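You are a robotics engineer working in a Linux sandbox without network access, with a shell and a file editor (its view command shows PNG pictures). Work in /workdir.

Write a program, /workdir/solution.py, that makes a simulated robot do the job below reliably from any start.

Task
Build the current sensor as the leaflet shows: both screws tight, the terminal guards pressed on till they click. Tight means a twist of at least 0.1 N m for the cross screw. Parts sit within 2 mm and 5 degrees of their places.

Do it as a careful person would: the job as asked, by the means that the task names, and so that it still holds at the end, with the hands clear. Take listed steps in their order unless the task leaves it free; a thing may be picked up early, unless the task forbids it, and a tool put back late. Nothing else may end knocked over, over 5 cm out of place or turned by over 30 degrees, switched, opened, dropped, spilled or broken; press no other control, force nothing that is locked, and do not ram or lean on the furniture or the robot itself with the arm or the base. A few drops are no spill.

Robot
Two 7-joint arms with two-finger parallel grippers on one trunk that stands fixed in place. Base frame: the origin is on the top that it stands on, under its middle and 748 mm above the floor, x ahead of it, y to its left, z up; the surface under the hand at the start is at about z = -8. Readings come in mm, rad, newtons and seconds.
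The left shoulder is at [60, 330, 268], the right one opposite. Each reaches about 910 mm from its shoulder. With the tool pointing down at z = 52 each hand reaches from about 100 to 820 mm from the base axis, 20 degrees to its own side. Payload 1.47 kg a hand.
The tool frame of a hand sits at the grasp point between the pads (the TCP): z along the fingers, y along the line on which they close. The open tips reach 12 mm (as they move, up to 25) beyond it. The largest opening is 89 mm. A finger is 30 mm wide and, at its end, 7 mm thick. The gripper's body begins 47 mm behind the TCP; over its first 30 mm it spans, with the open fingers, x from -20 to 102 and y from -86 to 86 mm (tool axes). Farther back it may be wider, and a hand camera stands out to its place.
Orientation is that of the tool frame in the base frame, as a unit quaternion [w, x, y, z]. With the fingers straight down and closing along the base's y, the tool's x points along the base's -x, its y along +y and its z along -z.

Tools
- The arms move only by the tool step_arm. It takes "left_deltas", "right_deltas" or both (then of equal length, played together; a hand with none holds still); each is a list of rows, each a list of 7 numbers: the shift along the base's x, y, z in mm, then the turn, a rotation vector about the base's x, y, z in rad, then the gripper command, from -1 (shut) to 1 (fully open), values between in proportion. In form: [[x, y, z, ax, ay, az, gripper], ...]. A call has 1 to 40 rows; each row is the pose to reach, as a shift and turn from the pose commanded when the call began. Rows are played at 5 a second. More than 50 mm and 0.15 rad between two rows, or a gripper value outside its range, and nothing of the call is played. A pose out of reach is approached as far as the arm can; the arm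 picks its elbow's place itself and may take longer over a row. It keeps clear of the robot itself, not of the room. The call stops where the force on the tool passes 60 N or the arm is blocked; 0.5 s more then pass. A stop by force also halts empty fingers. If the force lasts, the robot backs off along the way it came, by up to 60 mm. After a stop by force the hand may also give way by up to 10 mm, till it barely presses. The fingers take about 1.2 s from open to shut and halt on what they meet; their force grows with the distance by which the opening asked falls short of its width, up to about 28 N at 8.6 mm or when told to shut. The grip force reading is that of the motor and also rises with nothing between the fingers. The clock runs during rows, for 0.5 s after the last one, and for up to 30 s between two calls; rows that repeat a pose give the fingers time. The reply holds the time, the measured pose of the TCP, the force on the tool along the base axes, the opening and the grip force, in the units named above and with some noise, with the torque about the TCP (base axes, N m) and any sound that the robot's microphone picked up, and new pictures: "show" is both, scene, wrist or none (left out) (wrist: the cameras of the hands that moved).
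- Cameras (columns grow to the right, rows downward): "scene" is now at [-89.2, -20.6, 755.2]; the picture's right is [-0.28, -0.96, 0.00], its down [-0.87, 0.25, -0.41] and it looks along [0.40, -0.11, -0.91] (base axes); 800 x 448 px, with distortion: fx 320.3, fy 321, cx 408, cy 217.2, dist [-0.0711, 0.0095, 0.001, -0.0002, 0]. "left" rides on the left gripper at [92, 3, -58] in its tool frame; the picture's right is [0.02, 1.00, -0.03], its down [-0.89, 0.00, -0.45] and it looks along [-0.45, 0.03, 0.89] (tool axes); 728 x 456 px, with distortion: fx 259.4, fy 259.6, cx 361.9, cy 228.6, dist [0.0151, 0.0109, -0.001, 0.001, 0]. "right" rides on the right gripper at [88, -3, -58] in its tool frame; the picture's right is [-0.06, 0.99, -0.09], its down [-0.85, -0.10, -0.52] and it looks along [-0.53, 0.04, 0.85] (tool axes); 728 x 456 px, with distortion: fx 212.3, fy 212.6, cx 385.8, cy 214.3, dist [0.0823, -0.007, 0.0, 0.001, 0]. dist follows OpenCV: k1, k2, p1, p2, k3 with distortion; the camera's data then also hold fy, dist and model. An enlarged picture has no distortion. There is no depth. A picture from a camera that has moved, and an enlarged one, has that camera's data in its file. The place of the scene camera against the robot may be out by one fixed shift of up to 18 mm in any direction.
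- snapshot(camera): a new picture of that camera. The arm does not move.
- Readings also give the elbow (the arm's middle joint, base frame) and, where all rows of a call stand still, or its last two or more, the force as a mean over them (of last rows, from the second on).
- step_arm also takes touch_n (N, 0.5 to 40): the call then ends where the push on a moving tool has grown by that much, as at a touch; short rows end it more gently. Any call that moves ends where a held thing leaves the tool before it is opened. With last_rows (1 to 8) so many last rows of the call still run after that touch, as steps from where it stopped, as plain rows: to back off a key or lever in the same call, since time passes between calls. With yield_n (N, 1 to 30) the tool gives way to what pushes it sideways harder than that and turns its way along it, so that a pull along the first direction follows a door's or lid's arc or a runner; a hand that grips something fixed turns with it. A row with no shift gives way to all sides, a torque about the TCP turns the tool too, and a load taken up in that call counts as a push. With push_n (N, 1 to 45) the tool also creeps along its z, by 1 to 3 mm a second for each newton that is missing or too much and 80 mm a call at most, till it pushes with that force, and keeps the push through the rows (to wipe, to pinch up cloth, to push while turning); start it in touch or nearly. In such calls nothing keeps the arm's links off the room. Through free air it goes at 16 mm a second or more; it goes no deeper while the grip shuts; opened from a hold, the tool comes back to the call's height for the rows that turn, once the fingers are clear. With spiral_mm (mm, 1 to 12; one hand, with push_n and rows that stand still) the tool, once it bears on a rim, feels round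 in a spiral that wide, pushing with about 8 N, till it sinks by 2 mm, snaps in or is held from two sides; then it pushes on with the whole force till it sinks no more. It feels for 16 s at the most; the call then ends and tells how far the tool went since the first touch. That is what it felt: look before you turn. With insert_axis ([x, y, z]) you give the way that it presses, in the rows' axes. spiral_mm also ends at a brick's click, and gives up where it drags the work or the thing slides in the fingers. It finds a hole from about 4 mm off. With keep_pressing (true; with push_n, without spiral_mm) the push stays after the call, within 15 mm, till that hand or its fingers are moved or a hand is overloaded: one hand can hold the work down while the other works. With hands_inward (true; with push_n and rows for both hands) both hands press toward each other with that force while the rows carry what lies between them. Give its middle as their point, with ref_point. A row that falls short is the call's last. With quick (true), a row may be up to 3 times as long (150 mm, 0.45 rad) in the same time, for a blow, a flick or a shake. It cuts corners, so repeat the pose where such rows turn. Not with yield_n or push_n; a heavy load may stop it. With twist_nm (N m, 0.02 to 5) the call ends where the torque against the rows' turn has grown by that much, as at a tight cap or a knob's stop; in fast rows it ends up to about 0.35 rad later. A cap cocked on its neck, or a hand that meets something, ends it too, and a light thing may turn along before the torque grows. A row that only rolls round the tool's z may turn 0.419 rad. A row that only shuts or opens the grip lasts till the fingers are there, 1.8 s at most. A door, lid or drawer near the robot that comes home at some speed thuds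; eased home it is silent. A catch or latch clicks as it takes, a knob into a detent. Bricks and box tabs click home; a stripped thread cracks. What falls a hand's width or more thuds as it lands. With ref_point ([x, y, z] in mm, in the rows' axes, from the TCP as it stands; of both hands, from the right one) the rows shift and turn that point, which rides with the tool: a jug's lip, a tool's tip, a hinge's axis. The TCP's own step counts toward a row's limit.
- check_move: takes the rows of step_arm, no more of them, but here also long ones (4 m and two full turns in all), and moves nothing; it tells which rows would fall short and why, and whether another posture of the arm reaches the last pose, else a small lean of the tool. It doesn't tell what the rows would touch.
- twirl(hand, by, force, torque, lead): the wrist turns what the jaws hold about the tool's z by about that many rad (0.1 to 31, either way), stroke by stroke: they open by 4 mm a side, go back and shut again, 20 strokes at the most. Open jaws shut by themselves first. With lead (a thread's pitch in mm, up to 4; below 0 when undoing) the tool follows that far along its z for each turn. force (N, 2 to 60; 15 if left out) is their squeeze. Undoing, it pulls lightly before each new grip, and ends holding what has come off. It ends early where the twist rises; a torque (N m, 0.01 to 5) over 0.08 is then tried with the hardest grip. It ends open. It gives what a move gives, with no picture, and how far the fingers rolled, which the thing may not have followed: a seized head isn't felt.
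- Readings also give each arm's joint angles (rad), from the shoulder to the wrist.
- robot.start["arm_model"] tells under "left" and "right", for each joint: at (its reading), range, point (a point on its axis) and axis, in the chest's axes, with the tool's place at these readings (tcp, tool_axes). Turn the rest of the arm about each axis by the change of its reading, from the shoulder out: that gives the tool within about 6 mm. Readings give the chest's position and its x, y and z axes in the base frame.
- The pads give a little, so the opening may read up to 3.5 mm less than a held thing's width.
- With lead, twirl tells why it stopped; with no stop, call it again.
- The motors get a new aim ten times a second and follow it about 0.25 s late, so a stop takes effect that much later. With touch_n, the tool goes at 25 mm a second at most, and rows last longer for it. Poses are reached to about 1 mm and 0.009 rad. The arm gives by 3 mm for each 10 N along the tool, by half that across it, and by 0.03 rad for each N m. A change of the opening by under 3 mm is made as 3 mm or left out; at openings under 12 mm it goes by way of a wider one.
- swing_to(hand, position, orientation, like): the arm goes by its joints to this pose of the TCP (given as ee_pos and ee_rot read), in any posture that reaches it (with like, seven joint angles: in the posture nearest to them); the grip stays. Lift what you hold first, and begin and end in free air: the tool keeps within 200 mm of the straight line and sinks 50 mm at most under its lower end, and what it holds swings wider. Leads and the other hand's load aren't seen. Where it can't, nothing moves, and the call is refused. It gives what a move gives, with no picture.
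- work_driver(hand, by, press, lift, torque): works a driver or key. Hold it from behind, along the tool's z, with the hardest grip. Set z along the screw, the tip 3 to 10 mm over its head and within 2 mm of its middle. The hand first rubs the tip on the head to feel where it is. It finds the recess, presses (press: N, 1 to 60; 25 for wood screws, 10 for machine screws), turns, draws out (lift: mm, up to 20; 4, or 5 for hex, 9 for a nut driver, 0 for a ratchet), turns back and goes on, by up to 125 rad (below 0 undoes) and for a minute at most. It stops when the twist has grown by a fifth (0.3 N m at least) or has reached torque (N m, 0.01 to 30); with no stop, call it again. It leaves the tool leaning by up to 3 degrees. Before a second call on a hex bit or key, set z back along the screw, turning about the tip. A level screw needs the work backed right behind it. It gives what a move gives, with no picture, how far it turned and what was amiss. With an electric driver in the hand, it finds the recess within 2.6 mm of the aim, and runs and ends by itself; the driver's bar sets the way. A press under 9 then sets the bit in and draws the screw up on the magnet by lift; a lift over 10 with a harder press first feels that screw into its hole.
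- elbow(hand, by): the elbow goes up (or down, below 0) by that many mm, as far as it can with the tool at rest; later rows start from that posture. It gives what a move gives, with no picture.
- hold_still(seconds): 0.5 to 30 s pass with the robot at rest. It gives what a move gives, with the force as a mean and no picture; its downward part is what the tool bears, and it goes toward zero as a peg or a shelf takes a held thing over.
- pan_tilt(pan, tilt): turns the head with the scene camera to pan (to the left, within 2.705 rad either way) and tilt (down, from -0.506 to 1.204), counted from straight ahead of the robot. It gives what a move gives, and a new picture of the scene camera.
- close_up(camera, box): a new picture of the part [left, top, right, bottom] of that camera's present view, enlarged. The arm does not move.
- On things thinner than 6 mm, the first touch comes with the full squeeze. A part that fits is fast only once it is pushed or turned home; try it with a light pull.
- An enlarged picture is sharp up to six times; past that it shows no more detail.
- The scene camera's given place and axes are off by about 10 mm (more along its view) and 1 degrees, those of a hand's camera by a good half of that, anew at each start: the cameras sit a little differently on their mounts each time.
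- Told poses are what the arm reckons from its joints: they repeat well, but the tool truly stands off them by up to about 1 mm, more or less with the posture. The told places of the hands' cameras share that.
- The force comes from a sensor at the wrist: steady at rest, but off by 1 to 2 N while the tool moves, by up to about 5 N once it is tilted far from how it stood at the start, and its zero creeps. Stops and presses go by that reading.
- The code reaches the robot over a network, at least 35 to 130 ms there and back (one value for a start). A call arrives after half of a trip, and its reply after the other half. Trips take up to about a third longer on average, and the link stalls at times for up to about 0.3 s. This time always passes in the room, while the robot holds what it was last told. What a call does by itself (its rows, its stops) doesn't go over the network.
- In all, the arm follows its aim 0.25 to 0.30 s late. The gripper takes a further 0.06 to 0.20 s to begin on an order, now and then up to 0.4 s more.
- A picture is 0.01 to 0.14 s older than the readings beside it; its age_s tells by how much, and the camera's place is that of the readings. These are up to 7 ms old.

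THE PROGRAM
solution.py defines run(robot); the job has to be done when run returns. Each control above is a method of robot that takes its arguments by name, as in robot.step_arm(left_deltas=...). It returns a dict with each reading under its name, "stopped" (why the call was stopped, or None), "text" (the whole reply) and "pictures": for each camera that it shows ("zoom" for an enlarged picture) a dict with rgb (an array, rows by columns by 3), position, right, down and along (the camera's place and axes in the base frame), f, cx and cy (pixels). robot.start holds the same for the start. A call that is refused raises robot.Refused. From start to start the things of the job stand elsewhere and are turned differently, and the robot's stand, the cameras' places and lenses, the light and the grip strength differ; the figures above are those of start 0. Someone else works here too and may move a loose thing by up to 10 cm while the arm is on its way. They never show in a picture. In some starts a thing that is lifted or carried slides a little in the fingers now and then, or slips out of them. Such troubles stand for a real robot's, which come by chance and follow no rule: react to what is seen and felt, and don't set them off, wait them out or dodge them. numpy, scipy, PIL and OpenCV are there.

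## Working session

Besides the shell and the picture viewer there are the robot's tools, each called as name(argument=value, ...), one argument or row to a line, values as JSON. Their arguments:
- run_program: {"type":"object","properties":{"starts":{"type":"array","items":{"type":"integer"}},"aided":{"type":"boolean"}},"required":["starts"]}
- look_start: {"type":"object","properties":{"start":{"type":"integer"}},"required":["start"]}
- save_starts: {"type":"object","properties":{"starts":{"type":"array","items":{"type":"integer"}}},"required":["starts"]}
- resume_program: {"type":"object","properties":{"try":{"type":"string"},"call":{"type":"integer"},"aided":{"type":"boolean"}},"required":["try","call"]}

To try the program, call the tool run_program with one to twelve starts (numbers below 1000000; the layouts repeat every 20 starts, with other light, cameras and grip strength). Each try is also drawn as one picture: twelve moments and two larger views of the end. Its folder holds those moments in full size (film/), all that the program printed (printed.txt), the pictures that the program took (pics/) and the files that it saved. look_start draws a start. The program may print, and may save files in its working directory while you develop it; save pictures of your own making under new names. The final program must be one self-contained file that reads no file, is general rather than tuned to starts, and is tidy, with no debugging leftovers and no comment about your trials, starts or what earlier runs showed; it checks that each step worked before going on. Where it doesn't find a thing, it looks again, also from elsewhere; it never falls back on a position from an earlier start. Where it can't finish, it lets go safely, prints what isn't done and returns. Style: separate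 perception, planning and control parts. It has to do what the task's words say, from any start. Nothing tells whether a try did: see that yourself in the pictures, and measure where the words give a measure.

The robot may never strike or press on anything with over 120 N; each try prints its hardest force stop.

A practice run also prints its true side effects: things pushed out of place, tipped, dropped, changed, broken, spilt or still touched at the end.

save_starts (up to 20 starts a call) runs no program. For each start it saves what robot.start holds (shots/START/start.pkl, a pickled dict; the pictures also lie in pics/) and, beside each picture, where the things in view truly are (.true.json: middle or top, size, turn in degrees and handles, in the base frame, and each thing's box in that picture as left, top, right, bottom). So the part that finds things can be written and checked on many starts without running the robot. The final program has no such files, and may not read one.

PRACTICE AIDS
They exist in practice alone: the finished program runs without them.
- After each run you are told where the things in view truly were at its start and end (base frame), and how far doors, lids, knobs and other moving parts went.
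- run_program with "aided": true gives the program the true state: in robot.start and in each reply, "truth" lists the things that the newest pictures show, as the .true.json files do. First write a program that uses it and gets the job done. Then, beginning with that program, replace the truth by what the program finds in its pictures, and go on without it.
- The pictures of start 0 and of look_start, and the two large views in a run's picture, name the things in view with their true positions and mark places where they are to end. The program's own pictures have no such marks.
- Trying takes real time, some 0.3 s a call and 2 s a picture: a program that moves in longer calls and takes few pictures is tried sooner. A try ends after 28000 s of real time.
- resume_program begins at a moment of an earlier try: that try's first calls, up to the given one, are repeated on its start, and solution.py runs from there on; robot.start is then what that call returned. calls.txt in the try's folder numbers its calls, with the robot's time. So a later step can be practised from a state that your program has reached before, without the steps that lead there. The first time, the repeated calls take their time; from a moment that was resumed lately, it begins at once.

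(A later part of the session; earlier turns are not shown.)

```bash
cd /workdir && sed -n 670,1160p solution.py
```

```text
    """A picture with its lens and the pose of its camera."""

    DIRECTIONS = 8

    def __init__(self, data, camera, name):
        self.rgb = data["rgb"]
        self.camera = camera
        self.name = name
        self.focal = np.array([data["f"], data.get("fy", data["f"])], float)
        self.centre = np.array([data["cx"], data["cy"]], float)
        self.dist = np.array(data.get("dist", np.zeros(5)), float)
        self.size = np.array(self.rgb.shape[1::-1])
        self.screens, self.balls = [], np.zeros((0, 4))
        self._cache = {}

    @property
    def eye(self):
        return self.camera[:3, 3]

    def pixels(self, local):
        """Pixels of points given in the camera's frame; points out of sight land far outside."""
        depth = local[..., 2:]
        p = local[..., :2] / np.maximum(depth, 1e-3)
        if self.dist.any():
            k1, k2, p1, p2, k3 = self.dist
            x, y = p[..., :1], p[..., 1:]
            r2 = np.minimum(x * x + y * y, 5.0)
            p = p * (1 + r2 * (k1 + r2 * (k2 + r2 * k3))) + (r2 < 5) * np.concatenate(
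                [2 * p1 * x * y + p2 * (r2 + 2 * x * x), p1 * (r2 + 2 * y * y) + 2 * p2 * x * y], -1)
        return np.where(depth > 1, np.clip(p * self.focal + self.centre, -1e4, 1e4), -1e4)

    def project(self, points):
        return self.pixels(apply(inverse(self.camera), points))

    def contains(self, pixels, margin=0):
        return ((pixels >= margin) & (pixels <= self.size - 1 - margin)).all(-1)

    def rays(self, pixels):
        p = (np.asarray(pixels, float) - self.centre) / self.focal
        if self.dist.any():
            p = cv2.undistortPoints(p.reshape(-1, 1, 2), np.eye(3), self.dist).reshape(p.shape)
        return unit(np.concatenate([p, np.ones_like(p[..., :1])], -1)) @ self.camera[:3, :3].T

    def at_height(self, pixels, z):
        rays = self.rays(pixels)
        return self.eye + rays * (z - self.eye[2]) / np.minimum(rays[..., 2:], -1e-3)

    def density(self, point):
        """Pixels for each mm at that point."""
        return self.focal[0] / max(apply(inverse(self.camera), point)[2], 20.0)

    def spread(self, point, length):
        """A length at that point in pixels, rounded to one of a few steps."""
        return min((2, 3, 4, 6, 9, 13), key=lambda n: abs(n - length * self.density(point)))

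    def colours(self, points, image=None):
        return lookup(self.rgb if image is None else image, self.project(points))

    def tones(self, blur):
        key = ("tones", blur)
        if key not in self._cache:
            self._cache[key] = cv2.GaussianBlur(self.rgb.astype(np.float32), (0, 0), blur)
        return self._cache[key]

    def edge_maps(self, spread):
        """For each direction of a normal, how clearly an edge runs within spread pixels (0 to 1)."""
        key = ("edges", spread)
        if key not in self._cache:
            tones = self.tones(1.0)
            level = np.sqrt(tones.mean(2) + 20) / 12
            gx, gy = (cv2.Sobel(tones, cv2.CV_32F, *d, scale=1 / 8) for d in ((1, 0), (0, 1)))
            xx, yy, xy = (gx * gx).sum(2), (gy * gy).sum(2), (gx * gy).sum(2)
            power = (xx + yy) / level ** 2
            strength = power / (power + 25 + 6 * np.median(power[::4, ::4]))
            angle = np.arctan2(2 * xy, xx - yy)
            disc = cv2.getStructuringElement(cv2.MORPH_ELLIPSE, (spread // 2 * 2 + 1,) * 2)
            maps = []
            for k in range(self.DIRECTIONS):
                match = np.maximum(np.cos(angle - np.float32(2 * np.pi * k / self.DIRECTIONS)), 0) ** 3
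                maps.append(cv2.GaussianBlur(cv2.dilate(strength * match, disc), (0, 0), 0.3 + spread / 2))
            self._cache[key] = np.stack(maps)
        return self._cache[key]

    def cropped(self, points, margin):
        """The part of the picture round these points."""
        pixels, rim = self.project(points), margin * self.density(np.mean(points, 0))
        low = np.clip(pixels.min(0) - rim, 0, self.size - 16).astype(int)
        high = np.clip(pixels.max(0) + rim, low + 16, self.size).astype(int)
        (f, fy), (cx, cy) = self.focal, self.centre - low
        data = dict(rgb=self.rgb[low[1]:high[1], low[0]:high[0]], f=f, fy=fy, cx=cx, cy=cy, dist=self.dist)
        part = Picture(data, self.camera, self.name)
        part.screens = self.screens
        return part


def pieced(tiles, whole):
    """Joins enlarged pictures taken from one place, each as bright as it is in the whole view."""
    f = np.median([t.focal[0] for t in tiles])
    low = np.floor(np.min([-t.centre / t.focal * f for t in tiles], 0))
    size = np.ceil(np.max([(t.size - t.centre) / t.focal * f for t in tiles], 0) - low).astype(int)
    rgb = np.zeros((size[1], size[0], 3), np.uint8)
    for t in tiles:
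        ratio = f / t.focal
        warp = np.column_stack([np.diag(ratio), -t.centre * ratio - low])
        probes = np.array(list(itertools.product(np.linspace(0.05, 0.95, 20), repeat=2))) * t.size
        gain = np.median((whole.colours(t.eye + 1e3 * t.rays(probes)) + 1.0) / (lookup(t.rgb, probes) + 1.0))
        evened = np.clip(t.rgb * np.float32(gain), 1, 255).astype(np.uint8)
        cv2.warpAffine(evened, warp, size.tolist(), rgb, cv2.INTER_LINEAR, cv2.BORDER_TRANSPARENT)
    joined = Picture(dict(rgb=rgb, f=f, cx=-low[0], cy=-low[1]), whole.camera, whole.name)
    joined.screens, joined.balls = whole.screens, whole.balls
    return joined


def lookup(image, pixels):
    """The image's values at these pixels, interpolated."""
    flat = np.asarray(pixels, np.float32).reshape(-1, 2)
    padded = np.zeros((len(flat) // 1024 + 1, 1024, 2), np.float32)
    padded.reshape(-1, 2)[:len(flat)] = flat
    values = cv2.remap(image, padded, None, cv2.INTER_LINEAR, borderMode=cv2.BORDER_REPLICATE)
    return values.reshape(-1, *image.shape[2:])[:len(flat)].reshape(*np.shape(pixels)[:-1], *image.shape[2:])


def unscreened(picture, points, screens=()):
    """Which points the camera sees past the hands and past the screens, given as (shape, pose)."""
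    seen = picture.contains(picture.project(points), 3)
    for shape, T in [*picture.screens, *screens]:
        back = inverse(T)
        seen[seen] = ~shape.hides(apply(back, points[seen]), apply(back, picture.eye), shape.fringe)
    return seen


def visible_edges(picture, shape, T, screens=()):
    """The edge samples of a shape at pose T that the picture shows: their places and pixel normals."""
    eye = apply(inverse(T), picture.eye)
    points, tangents = shape.edges(eye)
    seen = ~shape.hides(points, eye, -0.06)
    seen[seen] = unscreened(picture, apply(T, points[seen]), screens)
    seen &= np.abs((unit(points - eye) * tangents).sum(1)) < 0.96
    points, tangents = points[seen], tangents[seen]
    along = unit(picture.project(apply(T, points + 0.1 * tangents)) - picture.project(apply(T, points)))
    return points, along @ np.array([[0.0, 1.0], [-1.0, 0.0]])


def edge_candidates(picture, pixels, normals, reach, count=4):
    """The clearest colour steps along each normal: their offsets in pixels and their clarity (0 to 1)."""
    step = max(reach / 20, 0.5)
    blur = 0.7 if step < 0.8 else 1.0 if step < 1.6 else 2.0
    offsets = np.arange(-np.ceil(reach / step) - 2, np.ceil(reach / step) + 3) * step
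    across = np.stack([-normals[:, 1], normals[:, 0]], 1)
    line = pixels[:, None] + offsets[:, None] * normals[:, None]
    profile = np.mean([lookup(picture.tones(blur), line + k * across[:, None]) for k in (-1.5, 0, 1.5)], 0)
    slope = np.linalg.norm(profile[:, 2:] - profile[:, :-2], axis=2) / (2 * step)
    before, here, after = slope[:, :-2], slope[:, 1:-1], slope[:, 2:]
    contrast = here * np.hypot(blur, 0.8) / np.sqrt(profile[:, 2:-2].mean(2) + 20)
    peaks = np.where((here > before) & (here >= after) & picture.contains(line[:, 2:-2], 1), contrast, 0)
    exact = offsets[2:-2] + step * np.clip(0.5 * (before - after) / np.minimum(before - 2 * here + after, -1e-6), -1, 1)
    best = np.argsort(-peaks, 1)[:, :count]
    peaks = np.take_along_axis(peaks, best, 1)
    clarity = peaks ** 2 / (peaks ** 2 + 0.4 ** 2) * np.sqrt(peaks / (peaks[:, :1] + 1e-9))
    return np.take_along_axis(exact, best, 1), np.where(peaks > 0.12, clarity, 0)


class Sighting:
    """The edge samples of one shape in one picture, each with the colour steps found near it."""

    def __init__(self, picture, shape, T, reach, screens=()):
        self.picture = picture
        self.points, self.normals = visible_edges(picture, shape, T, screens)
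        self.density = picture.density(apply(T, self.points.mean(0) if len(self.points) else np.zeros(3)))
        self.pixels = picture.project(apply(T, self.points))
        self.offsets, self.clarity = edge_candidates(picture, self.pixels, self.normals,
                                                     max(reach * self.density, 2.5))

    def moved(self, local):
        """How far the samples lie from where they were, along their normals, in pixels."""
        return ((self.picture.pixels(local) - self.pixels) * self.normals).sum(1)

    def match(self, moved, tolerance):
        """For each sample the way to the likeliest colour step in pixels, and the trust in it."""
        gaps = self.offsets - moved[:, None]
        trust = self.clarity * np.exp(-0.5 * (gaps / max(tolerance * self.density, 0.8)) ** 2)
        best = trust.argmax(1)[:, None]
        return np.take_along_axis(gaps, best, 1)[:, 0], np.take_along_axis(trust, best, 1)[:, 0]


def settle(sightings, model, x, sigma, tolerance):
    """Gauss-Newton steps on x (prior: 0, give or take sigma); model(x) gives each sighting's camera points."""
    moved = [s.moved(p) for s, p in zip(sightings, model(x))]
    free = np.flatnonzero(sigma > 0)
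    columns = []
    for i in free:
        nudge = np.eye(len(x))[i] * sigma[i] * 1e-3
        columns.append(np.concatenate([s.moved(p) - m for s, p, m in zip(sightings, model(x + nudge), moved)]) * 1e3)
    J = np.stack(columns, 1)
    cuts = np.cumsum([len(m) for m in moved])[:-1]
    start, change = x[free] / sigma[free], np.zeros(len(free))
    for width in tolerance * np.array([1.6, 1.3, 1.0, 1.0]):
        gaps, weights = [], []
        for s, m, d in zip(sightings, moved, np.split(J @ change, cuts)):
            gap, trust = s.match(m + d, width)
            gaps.append(gap)
            weights.append(trust / (1 + (max(width, 0.2) * s.density) ** 2))
        weighted = J.T * np.concatenate(weights)
        information = weighted @ J + np.eye(len(free))
        change += np.linalg.solve(information, weighted @ np.concatenate(gaps) - start - change)
    x = x.copy()
    x[free] += change * sigma[free]
    return x


def nudged(T, x):
    """Pose T shifted by x[:3] and turned by x[3:6], in its own axes."""
    return T @ pose(x[:3], rot(x[3:6]))


class Fit:
    """A pose found in pictures, with the share of the model's edges that they confirm.

    The merit compares fits to the same pictures: one that explains more edges counts for more.
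    """

    def __init__(self, T, share, samples):
        self.pose, self.support, self.merit = T, share, share + 0.25 * np.log(samples + 1)


def best_supported(fits):
    return max(fits, key=lambda fit: fit.support)


def likeliest(fits):
    return max(fits, key=lambda fit: fit.merit)


def support(sightings, points, tolerance):
    """The share of the edges that the pictures confirm; edges of rare directions count for more."""
    trust = np.concatenate([s.match(s.moved(p), tolerance)[1] for s, p in zip(sightings, points)])
    bins = []
    for k, s in enumerate(sightings):
        directions = (s.normals @ (1, 1j)) ** 2
        bins.append(4 * k + np.round(np.angle(directions * directions.sum().conjugate()) / QUARTER).astype(int) % 4)
    bins = np.concatenate(bins)
    weights = (np.bincount(bins)[bins] + 8.0) ** -0.5
    return float(trust @ weights / max(weights.sum(), 4))


def fit_pose(pictures, shape, prior, sigma, reach=2.0, screens=(), frame=None):
    """Refines a pose; sigma tells how far it may be off along and about the axes of frame (else: of the base)."""
    frame = pose(apply(prior, shape.bounds.mean(0))) if frame is None else frame
    inside, x = inverse(frame) @ prior, np.zeros(6)
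    while True:
        sightings = [Sighting(p, shape, nudged(frame, x) @ inside, reach, screens) for p in pictures]

        def model(x):
            return [apply(inverse(s.picture.camera) @ nudged(frame, x) @ inside, s.points) for s in sightings]

        x = settle(sightings, model, x, np.asarray(sigma, float), reach / 3)
        if reach <= 0.6:
            break
        reach = max(reach * 0.55, 0.6)
    count = sum(len(s.points) for s in sightings)
    return Fit(nudged(frame, x) @ inside, support(sightings, model(x), shape.roughness), count)


def edge_scores(picture, shape, T, offsets, spread, screens=()):
    """How well the shape's edges match the picture when they are shifted by each of these pixel offsets."""
    points, normals = visible_edges(picture, shape, T, screens)
    if len(points) < 12:
        return np.zeros(len(offsets))
    thin = len(points) // 250 + 1
    pixels, offsets = np.round(picture.project(apply(T, points[::thin]))).astype(int), np.round(offsets).astype(int)
    bins = np.round(np.arctan2(normals[::thin, 1], normals[::thin, 0]) / np.pi * Picture.DIRECTIONS).astype(int)
    columns, rows = (np.clip(pixels[:, k, None] + offsets[:, k], 0, picture.size[k] - 1) for k in (0, 1))
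    return picture.edge_maps(spread)[bins[:, None] % Picture.DIRECTIONS, rows, columns].mean(0)


def best_shift(picture, shape, T, reach, screens=(), spread=2):
    """Slides the shape's edges over the picture: the best score and the pose, at the same height, that gives it."""
    n = int(np.ceil(reach * picture.density(T[:3, 3]) / spread))
    offsets = spread * np.mgrid[-n:n + 1, -n:n + 1].reshape(2, -1).T
    scores = edge_scores(picture, shape, T, offsets, spread, screens)
    pixel = picture.project(T[:3, 3]) + offsets[scores.argmax()] * scores.any()
    return float(scores.max()), pose(picture.at_height(pixel, T[2, 3]), T[:3, :3])


def best_place(pictures, shape, T, reach, depth):
    """Slides a shape across the first picture, then along that ray in the others: the best score and its pose."""
    spreads = [p.spread(T[:3, 3], 1.3) for p in pictures]
    score, T = best_shift(pictures[0], shape, T, reach, spread=spreads[0])
    middle = apply(T, shape.bounds.mean(0))
    shifts = np.outer(np.arange(-depth, depth + 1), unit(middle - pictures[0].eye))
    scores = np.full(len(shifts), score)
    for picture, spread in zip(pictures[1:], spreads[1:]):
        scores += edge_scores(picture, shape, T, picture.project(middle + shifts) - picture.project(middle), spread)
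    return scores.max() / len(pictures), shifted(T, shifts[scores.argmax()])


# ----------------------------------------------------------------------------------------------
# Perception: finding things by their colour and outline
# ----------------------------------------------------------------------------------------------

def ramp(values, low, high):
    return np.clip((values - low) / (high - low), 0, 1)


class PlanView:
    """A picture laid out on a level plane, with a map (0 to 1) for each kind of colour and one for rims."""

    def __init__(self, picture, low, high, z, step):
        self.picture, self.z, self.step = picture, z, step
        xs, ys = (np.arange(a, b, step) for a, b in zip(low, high))
        self.points = np.stack([*np.meshgrid(xs, ys), np.full((len(ys), len(xs)), z)], -1)
        pixels = picture.project(self.points)
        self.rgb = lookup(cv2.blur(picture.rgb, (3, 3)), pixels).astype(np.float32)
        self.shown = picture.contains(pixels) & self.rgb.any(2)
        r, g, b = np.moveaxis(self.rgb, 2, 0)
        greenness = (g - r) / (g + r + 20)
        self.mat = self.mat_colour(self.shown & (greenness > 0.1) & (g > 0.85 * b))
        mat_r, mat_g, _ = np.moveaxis(self.mat, 2, 0)
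        green = ramp(greenness * (mat_g + mat_r + 20) / np.maximum(mat_g - mat_r, 5), 0.35, 0.75)
        blue = ramp((b - g) / (b + g + 20), 0.06, 0.2) * ramp((b - r) / (b + r + 20), 0.1, 0.25)
        warm = ramp((r - b) / (r + b + 20), 0.14, 0.28) * ramp((r - g) / (r + g + 20), 0.0, 0.04)
        grey = (1 - green) * (1 - blue) * (1 - warm)
        ratios = self.ratios(self.mat)
        tint = np.hypot(ratios[..., 0] - ratios[..., 1], ratios[..., 2] - ratios[..., 1])
        value = self.rgb.max(2) / mat_g
        maps = dict(blue=blue, warm=warm, grey=grey, light=grey * ramp(value, 0.65, 0.95),
                    dark=ramp(value, 0.8, 0.55) * (1 - blue) * (1 - warm),
                    other=ramp(np.hypot(tint, 0.6 * ratios[..., 1]), 0.1, 0.28))
        unlike = ramp(np.hypot(tint, 0.8 * ratios[..., 1]), 0.08, 0.22)
        maps["laminate"] = unlike * ramp(greenness, 0.05, 0.12) * (1 - blue) * ramp(value, 1.2, 1.0)
        shade = np.log(g + 12)
        slope = (cv2.Sobel(shade, -1, 1, 0) + 1j * cv2.Sobel(shade, -1, 0, 1)) / 4
        maps["rim"], self.slope_angles = ramp(np.abs(slope), 0.03, 0.12), np.angle(slope)
        self.maps = {name: (values * self.shown).astype(np.float32) for name, values in maps.items()}

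    def ratios(self, colour):
        """How much brighter the view is than a green, as logarithms; a weak red is raised clear of the noise."""
        floor = 12 + np.maximum(0.3 * colour[..., 1:2] - colour, 0)
        return np.log((self.rgb + floor) / (colour + floor))

    def mat_colour(self, greenish):
        """The colour that the bare mat has at each place, with its shadows and its sheen."""
        typical = np.median(self.rgb[greenish], 0) if greenish.any() else np.array([60, 150, 110], np.float32)
        r, g, b = np.moveaxis(self.ratios(typical), 2, 0)
        bare = greenish & (np.abs(b - g) < 0.14) & (r - g < 0.6) & (g > -0.9)
        size = np.maximum(np.array(bare.shape[::-1]) * self.step // 8, 2).astype(int).tolist()
        sums = cv2.resize(np.dstack([self.rgb * bare[..., None], bare]), size, interpolation=cv2.INTER_AREA)
        sums = cv2.GaussianBlur(sums, (0, 0), 3.5) + 0.01 * np.append(typical, 1)
        return cv2.resize((sums[..., :3] / sums[..., 3:]).astype(np.float32), bare.shape[::-1])

    def blank(self, *things):
        """Takes what these things cover out of the colour maps."""
        for thing in things:
            for corners in thing.shape.corners:
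                rays = apply(thing.pose, corners) - self.picture.eye
                shadow = self.picture.eye + rays * (self.z - self.picture.eye[2]) / np.minimum(rays[:, 2:], -1)
                cells = cv2.convexHull(np.round((shadow - self.points[0, 0])[:, :2] / self.step).astype(np.int32))
                for values in self.maps.values():
                    cv2.fillConvexPoly(values, cells, 0)

    def map_for(self, colour, yaw):
        """The map of a colour. Rims count, a little widened, where they run along or across the yaw."""
        if colour == "rim":
            return cv2.dilate(self.maps[colour] * np.cos(4 * (self.slope_angles - float(yaw))), None)
        return self.maps[colour]

    def matches(self, pattern, yaws, scale=1.0):
        """For each place the best score of the pattern, and its yaw."""
        n = int(max(np.hypot(*outer) for _, _, outer, _ in pattern) * scale / self.step) + 1
        xs, ys = np.meshgrid(*[np.arange(-n, n + 1) * self.step / scale] * 2)
        best, best_yaw = np.full(self.shown.shape, -9.0), np.zeros(self.shown.shape)
        for yaw in yaws:
            u, v = np.abs(xs * np.cos(yaw) + ys * np.sin(yaw)), np.abs(ys * np.cos(yaw) - xs * np.sin(yaw))
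            kernels = {}
            for colour, weight, *sizes in pattern:
                outer, inner = (ramp(np.minimum(a - u, b - v) / self.step, -0.5, 0.5) * (a > 0) for a, b in sizes)
                frame = np.maximum(outer - inner, 0)
                kernels[colour] = kernels.get(colour, 0) + weight * frame / frame.sum()
            score = sum(cv2.filter2D(self.map_for(colour, yaw), -1, kernel, borderType=cv2.BORDER_CONSTANT)
                        for colour, kernel in kernels.items())
            best_yaw[score > best] = yaw
            best = np.maximum(best, score)
        return best, best_yaw

    def peaks(self, pattern, yaws, scale, least, apart, count):
        """The best places of a pattern, as scores and poses."""
        score, yaw = self.matches(pattern, yaws, scale)
        tops = (score == ndimage.maximum_filter(score, int(2 * apart / self.step) | 1)) & (score > least)
        cells = sorted(map(tuple, np.argwhere(tops)), key=lambda cell: -score[cell])[:count]
        return [(float(score[cell]), pose(self.points[cell], rot(EZ * yaw[cell]))) for cell in cells]


def find_fixture(picture, world, low, high, yaws, step):
    view = PlanView(picture, low, high, world.table + PLATE_THICKNESS + 3, step)
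    found = view.peaks(FIXTURE_PATTERN, yaws, world.scale, 0.3, 60, 1)
    return shifted(found[0][1], -3 * EZ) if found else None


def apparent_fixture(picture, world):
    """The pose that the fixture seems to have in a picture whose camera is off its told pose."""
    middle, yaw = world.fixture.pose[:2, 3], heading(world.fixture.pose)
    T = find_fixture(picture, world, middle - 180, middle + 180, yaw + np.linspace(-0.12, 0.12, 7), 2)
    if T is None:
        return None
    for spread, reach, stride in ((6, 9, 0.025), (2, 3, 0.008)):
        options = []
        for farther, spin in itertools.product(np.arange(-4, 5) * stride, np.arange(-2, 3) * stride):
            moved = pose(T[:3, 3] + farther * (T[:3, 3] - picture.eye), rot(EZ * spin) @ T[:3, :3])
            options.append(best_shift(picture, world.fixture.shape, moved, reach, [(world.base.shape, moved)], spread))
        T = max(options, key=first)[1]
    return T


def rough_camera_error(pictures, seeming, world):
    """The camera's error and the fixture's pose that explain how the fixture seemed to stand."""
    corners = lifted(rectangle(*world.fixture.shape.bounds[1, :2]), 3)
    pixels = [p.project(apply(T, corners)) for p, T in zip(pictures, seeming)]
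    sigma = np.array([6, 6, 6, 0.012, 0.012, 0.012, 30, 30, 10, 0.001, 0.001, 0.1])

    def misfit(x):
        points = apply(nudged(world.fixture.pose, x[6:]), corners)
        return np.concatenate([x / sigma] + [(p.pixels(apply(inverse(nudged(p.camera, x)), points)) - u).ravel() / 2
                                             for p, u in zip(pictures, pixels)])

    x = least_squares(misfit, np.zeros(12), x_scale=sigma, loss="soft_l1").x
    return nudged(np.eye(4), x), nudged(world.fixture.pose, x[6:])


def refine_camera_error(pictures, things, reach):
    """Moves cameras and things till the edges fit in all pictures; gives the camera's shift and a size factor."""
    pairs = list(itertools.product(range(len(pictures)), range(len(things))))
    sightings = [Sighting(pictures[i], *things[k].screen, reach, [t.screen for t in things if t is not things[k]])
                 for i, k in pairs]
    sigma = np.concatenate([[0.02], np.repeat([5, 0.01], 3), np.tile([5, 5, 5, 0.003, 0.003, 0.05], len(things)),
                            np.tile(np.repeat([0.15, 0.0006], 3), len(pictures))])

    def model(x):
        error, *nudges = x[1:].reshape(-1, 6)
        cameras = [nudged(nudged(p.camera, error), nudge) for p, nudge in zip(pictures, nudges[len(things):])]
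        return [apply(inverse(cameras[i]) @ nudged(things[k].pose, nudges[k]), s.points * (1 + k * x[0]))
                for (i, k), s in zip(pairs, sightings)]

    x = settle(sightings, model, np.zeros(len(sigma)), sigma, reach / 3)
    for picture in pictures:
        picture.camera = nudged(picture.camera, x[1:])
    for k, thing in enumerate(things):
        thing.pose = nudged(thing.pose, x[7 + 6 * k:])
    return nudged(np.eye(4), x[1:]), 1 + x[0]


def find_base(pictures, world):
    """Finds the base in the fixture, either way round, and its size."""
    options = []
    for factor, spin in itertools.product(np.linspace(0.93, 1.09, 11) / world.scale, np.linspace(-0.04, 0.04, 5)):
        shape, T = world.base.shape.scaled(factor), world.fixture.pose @ turn(EZ * spin)
        shifts = [best_shift(p, shape, T, 7) for p in pictures[:2]]
        options.append((sum(score for score, _ in shifts), factor, max(shifts, key=first)[1]))
    _, factor, T = max(options, key=first)
    world.resize(world.scale * factor)
    return max((fit_pose(pictures, world.base.shape, T @ turn(EZ * way_round), (2, 2, 0.3, 0, 0, 0.02), 1.0,
                         [world.fixture.screen]) for way_round in (0, np.pi)), key=lambda fit: fit.support).pose


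def error_by_fingers(pictures, error, tool):
    """Corrects a hand camera's error so that it sees the fingers where they are."""
    for picture in pictures:
        picture.camera, picture.screens = picture.camera @ error, []
    fit = fit_pose(pictures, fingers_shape(), tool, (0.5, 0.5, 1, 0, 0, 0.005), 2.5, frame=tool)
    camera = pictures[0].camera
    return inverse(camera) @ tool @ inverse(fit.pose) @ camera if fit.support > 0.55 else np.eye(4)


def calibrate(pictures, finger_pictures, tool, world):
    """Finds a hand camera's error, the size of the parts and the poses of fixture and base; None if it can't."""
    seeming = [apparent_fixture(p, world) for p in pictures]
    pictures, seeming = [p for p, T in zip(pictures, seeming) if T is not None], [T for T in seeming if T is not None]
    if len(pictures) < 3:
        return None
    error, world.fixture.pose = rough_camera_error(pictures, seeming, world)
    for picture in pictures:
        picture.camera = picture.camera @ error
    for reach in (3, 2, 1.2, 0.8):
        error = error @ refine_camera_error(pictures, [world.fixture], reach)[0]
    world.base.pose = find_base(pictures, world)
    for reach in (1.0, 0.6, 0.6):
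        shift, factor = refine_camera_error(pictures, [world.fixture, world.base], reach)
        error = error @ shift
        world.resize(world.scale * factor)
    fit = fit_pose(pictures, *world.base.screen, (1, 1, 0.3, 0, 0, 0.01), 0.6, [world.fixture.screen])
    shift = error_by_fingers(finger_pictures, error, tool)
    rise = np.mean([(p.camera @ shift - p.camera)[2, 3] for p in pictures])
```

```bash
cd /workdir && sed -n 1160,1560p solution.py
```

```text
    rise = np.mean([(p.camera @ shift - p.camera)[2, 3] for p in pictures])
    for thing in (world.fixture, world.base):
        thing.pose = pose(thing.pose[:3, 3] + rise * EZ, rot(EZ * heading(thing.pose)))
    world.table = world.fixture.pose[2, 3] - PLATE_THICKNESS
    return error @ shift if fit.support > 0.3 else None


def pattern_middle(kind, shape):
    return (0, 0, 52) if kind is DRIVER else shape.bounds.mean(0)


def resting_pose(kind, shape, rest, place, yaw):
    """The pose of a thing that lies in this way at a place on the table."""
    height, spin = rest
    T = pose(rotation=rot(EZ * yaw) @ rot(spin))
    corners = apply(T, np.vstack(shape.corners))
    middle = apply(T, pattern_middle(kind, shape))
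    return shifted(T, place - (middle[0], middle[1], corners[:, 2].min() - height))


def swivelled(picture, shape, T, angle, reach, blur):
    """The best match of a shape that may be turned by up to this angle about the vertical and shifted by reach."""
    middle, spread = apply(T, shape.bounds.mean(0)), picture.spread(T[:3, 3], blur)
    return max((best_shift(picture, shape, swung(T, middle, spin * EZ), reach, spread=spread)
                for spin in np.linspace(-angle, angle, 5)), key=first)


def unrolled(kind, T):
    """For a round thing, the same pose with its y level."""
    return T @ turn(np.arctan2(-T[2, 1], -T[2, 0]) * EZ) if kind.round else T


def bearing(thing):
    """The yaw of a lying thing, counted from its usual rest."""
    return heading(unrolled(thing.kind, thing.pose) @ inverse(thing.kind.rest))


def levelled(kind, shape, T, table):
    """The nearest pose in which the thing lies flat on the table."""
    T = unrolled(kind, T)
    ups = [-EZ, kind.rest[2, :3]] if kind.round else AXES
    up = T[:3, :3] @ max(ups, key=lambda v: v @ T[2, :3])
    T = swung(T, apply(T, shape.bounds.mean(0)), unit(np.cross(up, EZ)) * np.arccos(min(up[2], 1)))
    return shifted(T, EZ * (table - apply(T, np.vstack(shape.corners))[:, 2].min()))


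def flattened(kind, shape, T, table, eye):
    """The pose flat on the table that looks like T from eye; None if T lies clearly higher."""
    flat = levelled(kind, shape, T, table)
    drops = (apply(unrolled(kind, T), shape.box) - apply(flat, shape.box))[:, 2]
    ray = flat[:3, 3] - eye
    return shifted(flat, -ray * (1, 1, 0) * drops.mean() / ray[2]) if drops.max() < 3 else None


def settled(kind, shape, T, table, eye):
    """The pose on or above the table that looks like T from eye."""
    flat, ray = flattened(kind, shape, T, table, eye), eye - T[:3, 3]
    sunk = max(table - apply(T, np.vstack(shape.corners))[:, 2].min(), 0)
    return shifted(T, sunk * ray / ray[2]) if flat is None else flat


def best_fit(picture, kind, world, pixel, yaw, rests, screens, reach):
    """Tries the ways in which a thing could lie at a pixel of the picture."""
    shape = world.shape(kind)
    period = np.pi if len(kind.symmetries) > 1 and rests is kind.rests else 2 * np.pi
    stride = np.pi / 12 if kind.small else 0.05
    if kind.small:
        yaws = yaw + np.arange(0, period, stride)
    else:
        spins = stride * np.arange(-(reach // 5), reach // 5 + 1)
        yaws = [yaw + flip + spin for flip in np.arange(0, period, np.pi) for spin in spins]
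    spread = picture.spread(picture.at_height(pixel, world.table), 1.3)
    guesses = []
    for rest, angle in itertools.product(rests, yaws):
        T = resting_pose(kind, shape, rest, world.table * EZ, angle)
        place = picture.at_height(pixel, apply(T, shape.bounds.mean(0))[2])
        guesses.append(best_shift(picture, shape, shifted(T, place * (1, 1, 0)), reach, spread=spread))
    guesses = [swivelled(picture, shape, T, 0.4 * stride, 2, 0.5) for _, T in best_of(guesses, 5)]
    free = len(rests) > 1
    sigma = (4, 4, 3 if free else 1, *[0.05 if free else 0.01] * 2, 0.2)
    fit = best_supported(fit_pose([picture], shape, T, sigma, 1.5 if kind.small else 2.5, screens)
                         for _, T in best_of(guesses, 3))
    fit.pose = unrolled(kind, fit.pose)
    return fit


def examine(picture, kind, world, spot, others, reach):
    """The thing of this kind that best explains the picture within reach of a spot (a pose on the table)."""
    shape = world.shape(kind)
    radius = norm(np.ptp(shape.bounds, axis=0)) / 2
    crop = picture.cropped(spot[None, :3, 3], (1.6 if kind is DRIVER else 1.1) * radius + reach + 8)
    larger = [world.fixture, world.base] + [t for t in others if kind.small and not t.kind.small]
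    screens = [t.screen for t in larger if norm(t.centre - spot[:3, 3]) < t.radius + radius]
    pixel = crop.project(spot[:3, 3])
    fit = best_fit(crop, kind, world, pixel, heading(spot), kind.rests, screens, reach)
    thing = Thing(kind, shape, fit.pose, fit.support)
    if thing.trust < CERTAIN and kind.odd_rests:
        fit = best_fit(crop, kind, world, pixel, heading(spot), kind.odd_rests, screens, reach)
        if fit.support - ODD_REST_DOUBT > thing.trust:
            thing = Thing(kind, shape, fit.pose, fit.support - ODD_REST_DOUBT)
    thing.pose = settled(kind, shape, thing.pose, world.table, crop.eye)
    shown, whole = (len(visible_edges(crop, *thing.screen, hiding)[0]) for hiding in (screens, ()))
    thing.trust *= min(shown / (whole + 1) + 0.35, 1)
    return thing


def in_sight(picture, point):
    """Whether the camera sees a point past the hands, the arms and the mast."""
    ray = np.linspace(point, picture.eye, 40)[1:-8]
    gaps = cdist(ray, picture.balls[:, :3]) - picture.balls[:, 3]
    free = min(gaps.min(initial=1), mast_distance(ray[ray[:, 2] < 500]).min(initial=1), column_distance(ray).min())
    return free > 0 and unscreened(picture, point[None])[0] and picture.colours(point).any()


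def share_in_view(picture, thing):
    points = apply(thing.pose, thing.shape.points[::3])
    return np.mean(unscreened(picture, points) & picture.colours(points).any(1))


def covered(points, thing, eye):
    """The share of the points that lie within the thing's outline as seen from eye."""
    back = inverse(thing.pose)
    return thing.shape.hides(apply(back, eye + 2 * (points - eye)), apply(back, eye), 1.5).mean()


def without_doubles(things, eye):
    """Of things that claim the same patch of a picture, keeps the likelier."""
    kept = []
    for thing in sorted(things, key=lambda t: t.trust + 0.1 * (not t.kind.small), reverse=True):
        rivals = [t for t in kept if thing.trust < CERTAIN or t.kind.colour == thing.kind.colour]
        if all(covered(apply(thing.pose, thing.shape.points[::3]), t, eye) < 0.55 for t in rivals):
            kept.append(thing)
    return kept


def recognise(view, world, kinds=KINDS):
    """The loose things that a plan view shows."""
    picture, found = view.picture, []
    view.blank(world.fixture, world.base, *world.fitted())
    for kind in kinds:
        yaws = np.arange(0, np.pi, np.pi / (2 if kind.small else 36))
        tries = 12
        for score, spot in view.peaks(kind.pattern, yaws, world.scale if kind.sized else 1.0, 0.35, 10, 60):
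            if not tries or sum(t.kind is kind and t.trust > PLAIN for t in found + world.fitted()) >= kind.count:
                break
            point = spot[None, :3, 3]
            sure = [t for t in found if t.trust > (SURE if t.kind.colour != kind.colour or t.kind is kind else CERTAIN)]
            taken = any(covered(point, t, picture.eye) for t in sure if kind.small or t.kind.colour == kind.colour)
            nearer = point[0] - (25 if kind.small else 105) * (score > 0.8) * world.fixture.pose[:3, 1]
            if not taken and (world.is_open(point[0]) or world.is_open(nearer)) and in_sight(picture, point[0]):
                tries -= 1
                thing = examine(picture, kind, world, spot, sure, 8)
                if thing.trust < SURE and score > 0.55 and tries > 7 and not kind.small:
                    thing = examine(picture, kind, world, spot, sure, 20)
                thing.trust *= min(score + 0.35, 1) * min(share_in_view(picture, thing) + 0.2, 1)
                if thing.trust > (SURE if kind is DRIVER else 0.8) or world.is_open(point[0]):
                    found.append(thing)
    return without_doubles([thing for thing in found if thing.trust > LIKELY], picture.eye)


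def find_backdrop(view, world):
    """Makes out where the bare mat ends behind the fixture."""
    ys = Backdrop.Y[Backdrop.Y >= Backdrop.NEAREST]
    points = apply(world.fixture.pose, np.reshape(box_corners(Backdrop.X, ys, [-PLATE_THICKNESS]), (-1, len(ys), 3)))
    cells = (view.picture.at_height(view.picture.project(points), view.z) - view.points[0, 0])[..., :2] / view.step
    inside = ((cells > 0) & (cells < view.shown.shape[::-1])).all(-1)
    taken = (lookup(np.where(view.shown, view.maps["other"], 1), cells) > 0.5) | ~inside
    taken = np.pad(ndimage.binary_fill_holes(taken), ((0, 0), (0, 9)), constant_values=True)
    bulky = ndimage.binary_dilation(ndimage.binary_opening(taken, np.ones((8, 8))), iterations=4, mask=taken)
    first_cell = bulky.argmax(1)
    blue = np.pad(lookup(view.maps["blue"], cells), ((0, 0), (0, 20)))
    bins = np.take_along_axis(blue, first_cell[:, None] + np.arange(6), 1).mean(1) > 0.3
    return Backdrop(ys[0] + (first_cell - 0.5) * Backdrop.STEP, bins)


def screens_round(world, thing):
    return [t.screen for t in world.near(thing.centre, thing.radius + 25, [thing])]


def find_again(picture, thing, reach):
    """Looks for a resting thing within reach of its last pose, turned as it was."""
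    crop = picture.cropped(apply(thing.pose, thing.shape.box), reach + 6)
    _, T = best_shift(crop, thing.shape, thing.pose, reach, spread=crop.spread(thing.centre, 1.3))
    _, T = swivelled(crop, thing.shape, T, 1.5 / thing.radius, 2, 0.5)
    lean = 0.04 if tilt(thing.pose) > 0.03 or len(thing.kind.rests) > 1 else 0.005
    return fit_pose([crop], thing.shape, T, (4, 4, 50 * lean, lean, lean, 0.1), 1.5 if thing.kind.small else 2.5)


def intrusion(thing, T, world):
    """How deep the thing would stick in the table or in other things at this pose."""
    points = apply(T, np.vstack([thing.shape.points, [corners.mean(0) for corners in thing.shape.corners]]))
    sure = [t for t in world.near(points.mean(0), thing.radius, [thing]) if t.trust > SURE]
    depths = [-t.shape.distance(apply(inverse(t.pose), points)).min() for t in sure]
    return max(0, world.table - points[:, 2].min(), *depths)


def fit_resting(pictures, thing, T, world):
    """The exact pose of a resting thing near pose T; it lies flat on the table unless the pictures tell otherwise."""
    screens = screens_round(world, thing)
    fit = fit_pose(pictures, thing.shape, T, (3, 3, 3, 0.1, 0.1, 0.1), 1.8, screens)
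    flat = flattened(thing.kind, thing.shape, fit.pose, world.table, pictures[0].eye)
    if flat is not None:
        lying = fit_pose(pictures, thing.shape, flat, (3, 3, 0.3, 0, 0, 0.1), 1.1, screens)
        lying.merit += 0.05
        fit = likeliest([fit, lying])
    fit.pose = unrolled(thing.kind, fit.pose)
    fit.merit -= 0.15 * np.clip(intrusion(thing, fit.pose, world) - 1.2, 0, 3)
    return fit


def find_on_table(pictures, thing, world):
    """Finds a thing that lies on the table near its last pose, on whichever face."""
    kind = thing.kind
    fits = [fit_resting(pictures, thing, best_place(pictures, thing.shape, thing.pose, 8, 4)[1], world)]
    pixel = pictures[0].project(apply(thing.pose, pattern_middle(kind, thing.shape)))
    for rests in (kind.rests, *([rest] for rest in kind.odd_rests)):
        T = best_fit(pictures[0], kind, world, pixel, bearing(thing), rests, screens_round(world, thing), 13).pose
        fits.append(fit_resting(pictures, thing, T, world))
        fits[-1].merit += 0.02 * (rests is kind.rests)
    return likeliest(fits)


def find_anyhow(pictures, thing, world, reach):
    """Finds a thing that lies in any way, also tipped or on other things, within reach of its last place."""
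    random, kind, shape = np.random.default_rng(0), thing.kind, thing.shape
    rests, guesses = [*kind.rests, *kind.odd_rests], []
    heights = (8, 45) if world.on_fixture(thing.centre) else (0, 14)
    for _ in range(2000):
        yaw = random.uniform(0, 2 * np.pi) if kind.small else np.pi * random.integers(2) + random.normal(0, reach / 100)
        lean = rot(random.normal(0, random.uniform(0, min(16 / thing.radius, 0.5)), 3) * (1, 1, 0))
        rest = 0, rotvec(lean @ rot(rests[random.integers(len(rests))][1]))
        T = resting_pose(kind, shape, rest, (world.table + random.uniform(*heights)) * EZ, bearing(thing) + yaw)
        middle = apply(T, shape.bounds.mean(0))
        T = shifted(T, pictures[0].at_height(pictures[0].project(thing.centre), middle[2]) - middle)
        guesses.append(best_shift(pictures[0], shape, T, reach, spread=pictures[0].spread(thing.centre, 2)))

    def rated(T, depth):
        score, T = best_place(pictures, shape, T, 3, depth)
        return score - 0.03 * np.clip(intrusion(thing, T, world) - 1.5, 0, 3), T

    def jolted(T, size):
        return rated(swung(T, apply(T, shape.bounds.mean(0)), T[:3, :3] @ random.normal(0, size / girths)), 5)

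    girths = np.sqrt(thing.radius ** 2 - np.ptp(shape.bounds, axis=0) ** 2 / 4)
    guesses = [rated(T, 15) for _, T in [(1, thing.pose), *best_of(guesses, 150)]]
    for count, size in ((40, 2.5), (24, 1.8), (14, 1.2), (8, 0.8)):
        guesses = best_of(guesses, count)
        for _ in range(8):
            guesses = [max(guess, jolted(guess[1], size), key=first) for guess in guesses]
    return likeliest(fit_resting(pictures, thing, T, world) for _, T in guesses)


def find_resting(pictures, thing, world, reach):
    """Finds a resting thing in close pictures from several places."""
    fit = find_on_table(pictures, thing, world)
    if fit.support < 0.82 or world.on_fixture(thing.centre):
        fit.merit += 0.03
        other = find_anyhow(pictures, thing, world, reach)
        fit = likeliest([fit, other])
    return fit


def find_in_hand(pictures, thing, tool):
    """The pose of a thing between the pads, where it can slide and swivel."""
    frame = tool @ pose((0, 0, 20))
    spin = 0.1 if thing.kind in (BOARD, SCREW) else 0.01
    snug = (0.1, 0.2, 0.1, 0.003, 0.003, spin) if thing.kind.small else (0.3, 0.3, 0.3, 0.005, 0.01, spin)
    fit = fit_pose(pictures, thing.shape, thing.pose, snug, 1.0, frame=frame)
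    if fit.support > 0.72:
        return fit
    spreads, guesses = [p.spread(thing.centre, 1) for p in pictures], []
    downward = unit(tool[2, 1] * tool[:3, 1] - EZ)
    slides = np.vstack([np.outer(np.arange(-1, 13), way) for way in [tool[:3, 2], downward][:1 + (tool[2, 2] > -0.95)]])
    swivels = np.arange(-10, 11) * min(0.05, 2 / thing.radius)
    twists = np.arange(-2, 3) * 0.025 if thing.kind is BOARD else [0]
    for slide, swivel, twist in itertools.product(slides, swivels, twists):
        T = shifted(frame @ turn((0, swivel, twist)) @ inverse(frame) @ thing.pose, slide)
        guesses.append((sum(best_shift(p, thing.shape, T, 0, spread=s)[0] for p, s in zip(pictures, spreads)), T))
    slid = best_supported(fit_pose(pictures, thing.shape, T, (0.5, 0.3, 1, 0.005, 0.05, spin), 1.5, frame=frame)
                          for _, T in best_of(guesses, 4))
    return slid if slid.support > np.clip(0.78, fit.support + 0.07, fit.support + 0.2) else fit


def with_parts(base, parts):
    """The shape of the base together with these parts that sit on it."""
    return functools.reduce(lambda shape, part: shape.joined(part.shape, part.seat), parts, base.shape)


def find_base_again(picture, world):
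    """The pose of the base, which has some play in the fixture; once the hood hides it, hood and bars count with it."""
    base, height = world.base, world.base_home[2, 3]
    parts = [part for hood in world.fitted(HOOD) if hood.secured for part in (hood, *world.fitted(BAR))]
    shape = with_parts(base, parts)
    screens = [t.screen for t in world.near(base.centre, base.radius + 25, [base, *parts])]

    def refined(T):
        fit = fit_pose([picture], shape, T, (2, 2, 0.3, 0.002, 0.002, 0.02), 1.5, screens)
        if abs(fit.pose[2, 3] - height) < 1.3:
            return fit
        return fit_pose([picture], shape, shifted(T, (height - T[2, 3]) * EZ), (2, 2, 0, 0, 0, 0.02), 1.5, screens)

    fits = [refined(base.pose)]
    if fits[0].support < 0.62:
        spread = picture.spread(base.centre, 1)
        guesses = [best_shift(picture, shape, base.pose @ turn(spin * EZ), 10, screens, spread)
                   for spin in np.linspace(-0.07, 0.07, 15)]
        fits += [refined(T) for _, T in best_of(guesses, 3)]
    return best_supported(fits)


def find_hood_seat(pictures, hood, world):
    """The pose of the hood on the base, where it has some play too; as before, if the pictures leave a doubt."""
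    shape, leeway = with_parts(world.base, world.fitted(BAR)), (1, 1, 0, 0, 0, 0.01)
    below = fit_pose(pictures, shape, world.base.pose, leeway, 1.5, [hood.screen, world.fixture.screen])
    above = fit_pose(pictures, *hood.screen, leeway, 1.5, screens_round(world, hood))
    seat = inverse(below.pose) @ above.pose
    return seat if min(below.support, above.support) > 0.45 and norm(seat[:2, 3]) < 1.6 else hood.seat


def triangulate(pictures, shape, guess, anchor, reach, screens=()):
    """Finds a round shape that points at anchor, near a guess: in one picture, then along that ray in the other."""
    def pointing(point):
        return pose(point, rot(np.cross(EZ, unit(anchor - point))))

    spreads = [p.spread(guess, 0.6) for p in pictures]
    point = best_shift(pictures[0], shape, pointing(guess), reach, screens, spreads[0])[1][:3, 3]
    ray = unit(point - pictures[0].eye)
    guesses = [pointing(point + ray * (depth + (guess - point) @ ray)) for depth in np.arange(-reach, reach, 0.5)]
    _, T = max(((best_shift(pictures[1], shape, T, 0, spread=spreads[1])[0] - 0.01 * norm(T[:3, 3] - guess), T)
                for T in guesses), key=first)
    return fit_pose(pictures, shape, T, (1, 1, 1, 0.02, 0.02, 0), 1.2, screens, pose(T[:3, 3]))


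def screw_hole(screw, world):
    return apply(world.base.pose, (*screw.seat[:2, 3], HOOD_TOP * world.scale))


def find_standing_screw(pictures, screw, world):
    """Fits a screw that stands in its hole; also gives the height of its head over the hood."""
    hole = screw_hole(screw, world)
    fit = best_supported(fit_pose(pictures, screw.shape, pose(hole + height * EZ), (1, 1, 1, 0.02, 0.02, 0), 1.5,
                                  screens_round(world, screw)) for height in range(7))
    return fit, fit.pose[2, 3] - hole[2]


def find_screw(pictures, screw, world, tip):
    """Fits a screw under the screwdriver's tip; also gives the height of its head over the hood."""
    hole, screens = screw_hole(screw, world), [t.screen for t in world.fitted(HOOD)] + [(tip_shape(), tip)]
    fit = best_supported(triangulate(pictures, screw.shape, hole + height * EZ, hole + 1e4 * EZ, 9, screens)
                         for height in (0, 4))
    return fit, fit.pose[2, 3] - hole[2]


def find_tip(pictures, guess, tool, scale):
    """Fits the shaft of the held screwdriver, which may have slid or swivelled; its black end tells where it stops."""
    shape = tip_shape().scaled(scale)
    T = triangulate(pictures, shape, guess, tool[:3, 3], 22).pose
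    across = unit(np.cross(T[:3, 2], pictures[0].eye - T[:3, 3]))

    def blackness(point):
        end = point + np.outer(np.arange(2.5, 13.5, 0.5), T[:3, 2])
        strips = np.array([end, end + 11.5 * T[:3, 2], end + 4 * across, end - 4 * across])
        return np.log(pictures[0].colours(strips).mean(2) + 10).mean(1) @ (-3, 2, 0.5, 0.5)

    heights = apply(inverse(T), guess)[2] + np.arange(-28, 28, 0.5)
    return triangulate(pictures, shape, max(apply(T, np.outer(heights, EZ)), key=blackness), tool[:3, 3], 1)


# ----------------------------------------------------------------------------------------------
# Planning: arm postures and free ways
# ----------------------------------------------------------------------------------------------

class Chain:
    """The kinematics of one arm; all methods work on many postures at once."""

    def __init__(self, reading, side):
        model = reading["arm_model"][side]
        chest = pose(reading["chest position"], np.array(reading["chest axes"]).T)
        self.rest = np.array(model["at"])
        self.low, self.high = np.array(model["range"]).T
        self.points = apply(chest, model["point"])
        self.axes = unit(np.array(model["axis"]) @ chest[:3, :3].T)
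        axes = Rotation.from_matrix(np.array(model["tool_axes"]).T).as_matrix()
        self.tool = chest @ pose(model["tcp"], axes)
        self.shoulder = self.points[0]
        self.crosses = np.array([np.cross(np.eye(3), a) for a in self.axes])

    def forward(self, q):
        """Tool poses, joint points and joint axes."""
        q = np.atleast_2d(q) - self.rest
        R, t = np.tile(np.eye(3), (len(q), 1, 1)), np.zeros((len(q), 3))
        points, axes = [], []
        for i, K in enumerate(self.crosses):
            points.append(R @ self.points[i] + t)
            axes.append(R @ self.axes[i])
            angle = q[:, i, None, None]
            R = R @ (np.eye(3) + np.sin(angle) * K + (1 - np.cos(angle)) * (K @ K))
            t = points[-1] - R @ self.points[i]
        T = np.tile(np.eye(4), (len(q), 1, 1))
        T[:, :3, :3], T[:, :3, 3] = R, t
        return T @ self.tool, np.stack(points, 1), np.stack(axes, 1)
```

```bash
cd /workdir && grep -n "log(\|keep(\|DEV\|open(\|SPY\|truth" solution.py | grep -v "np.log\|is_open"
```

```text
(no output)
```

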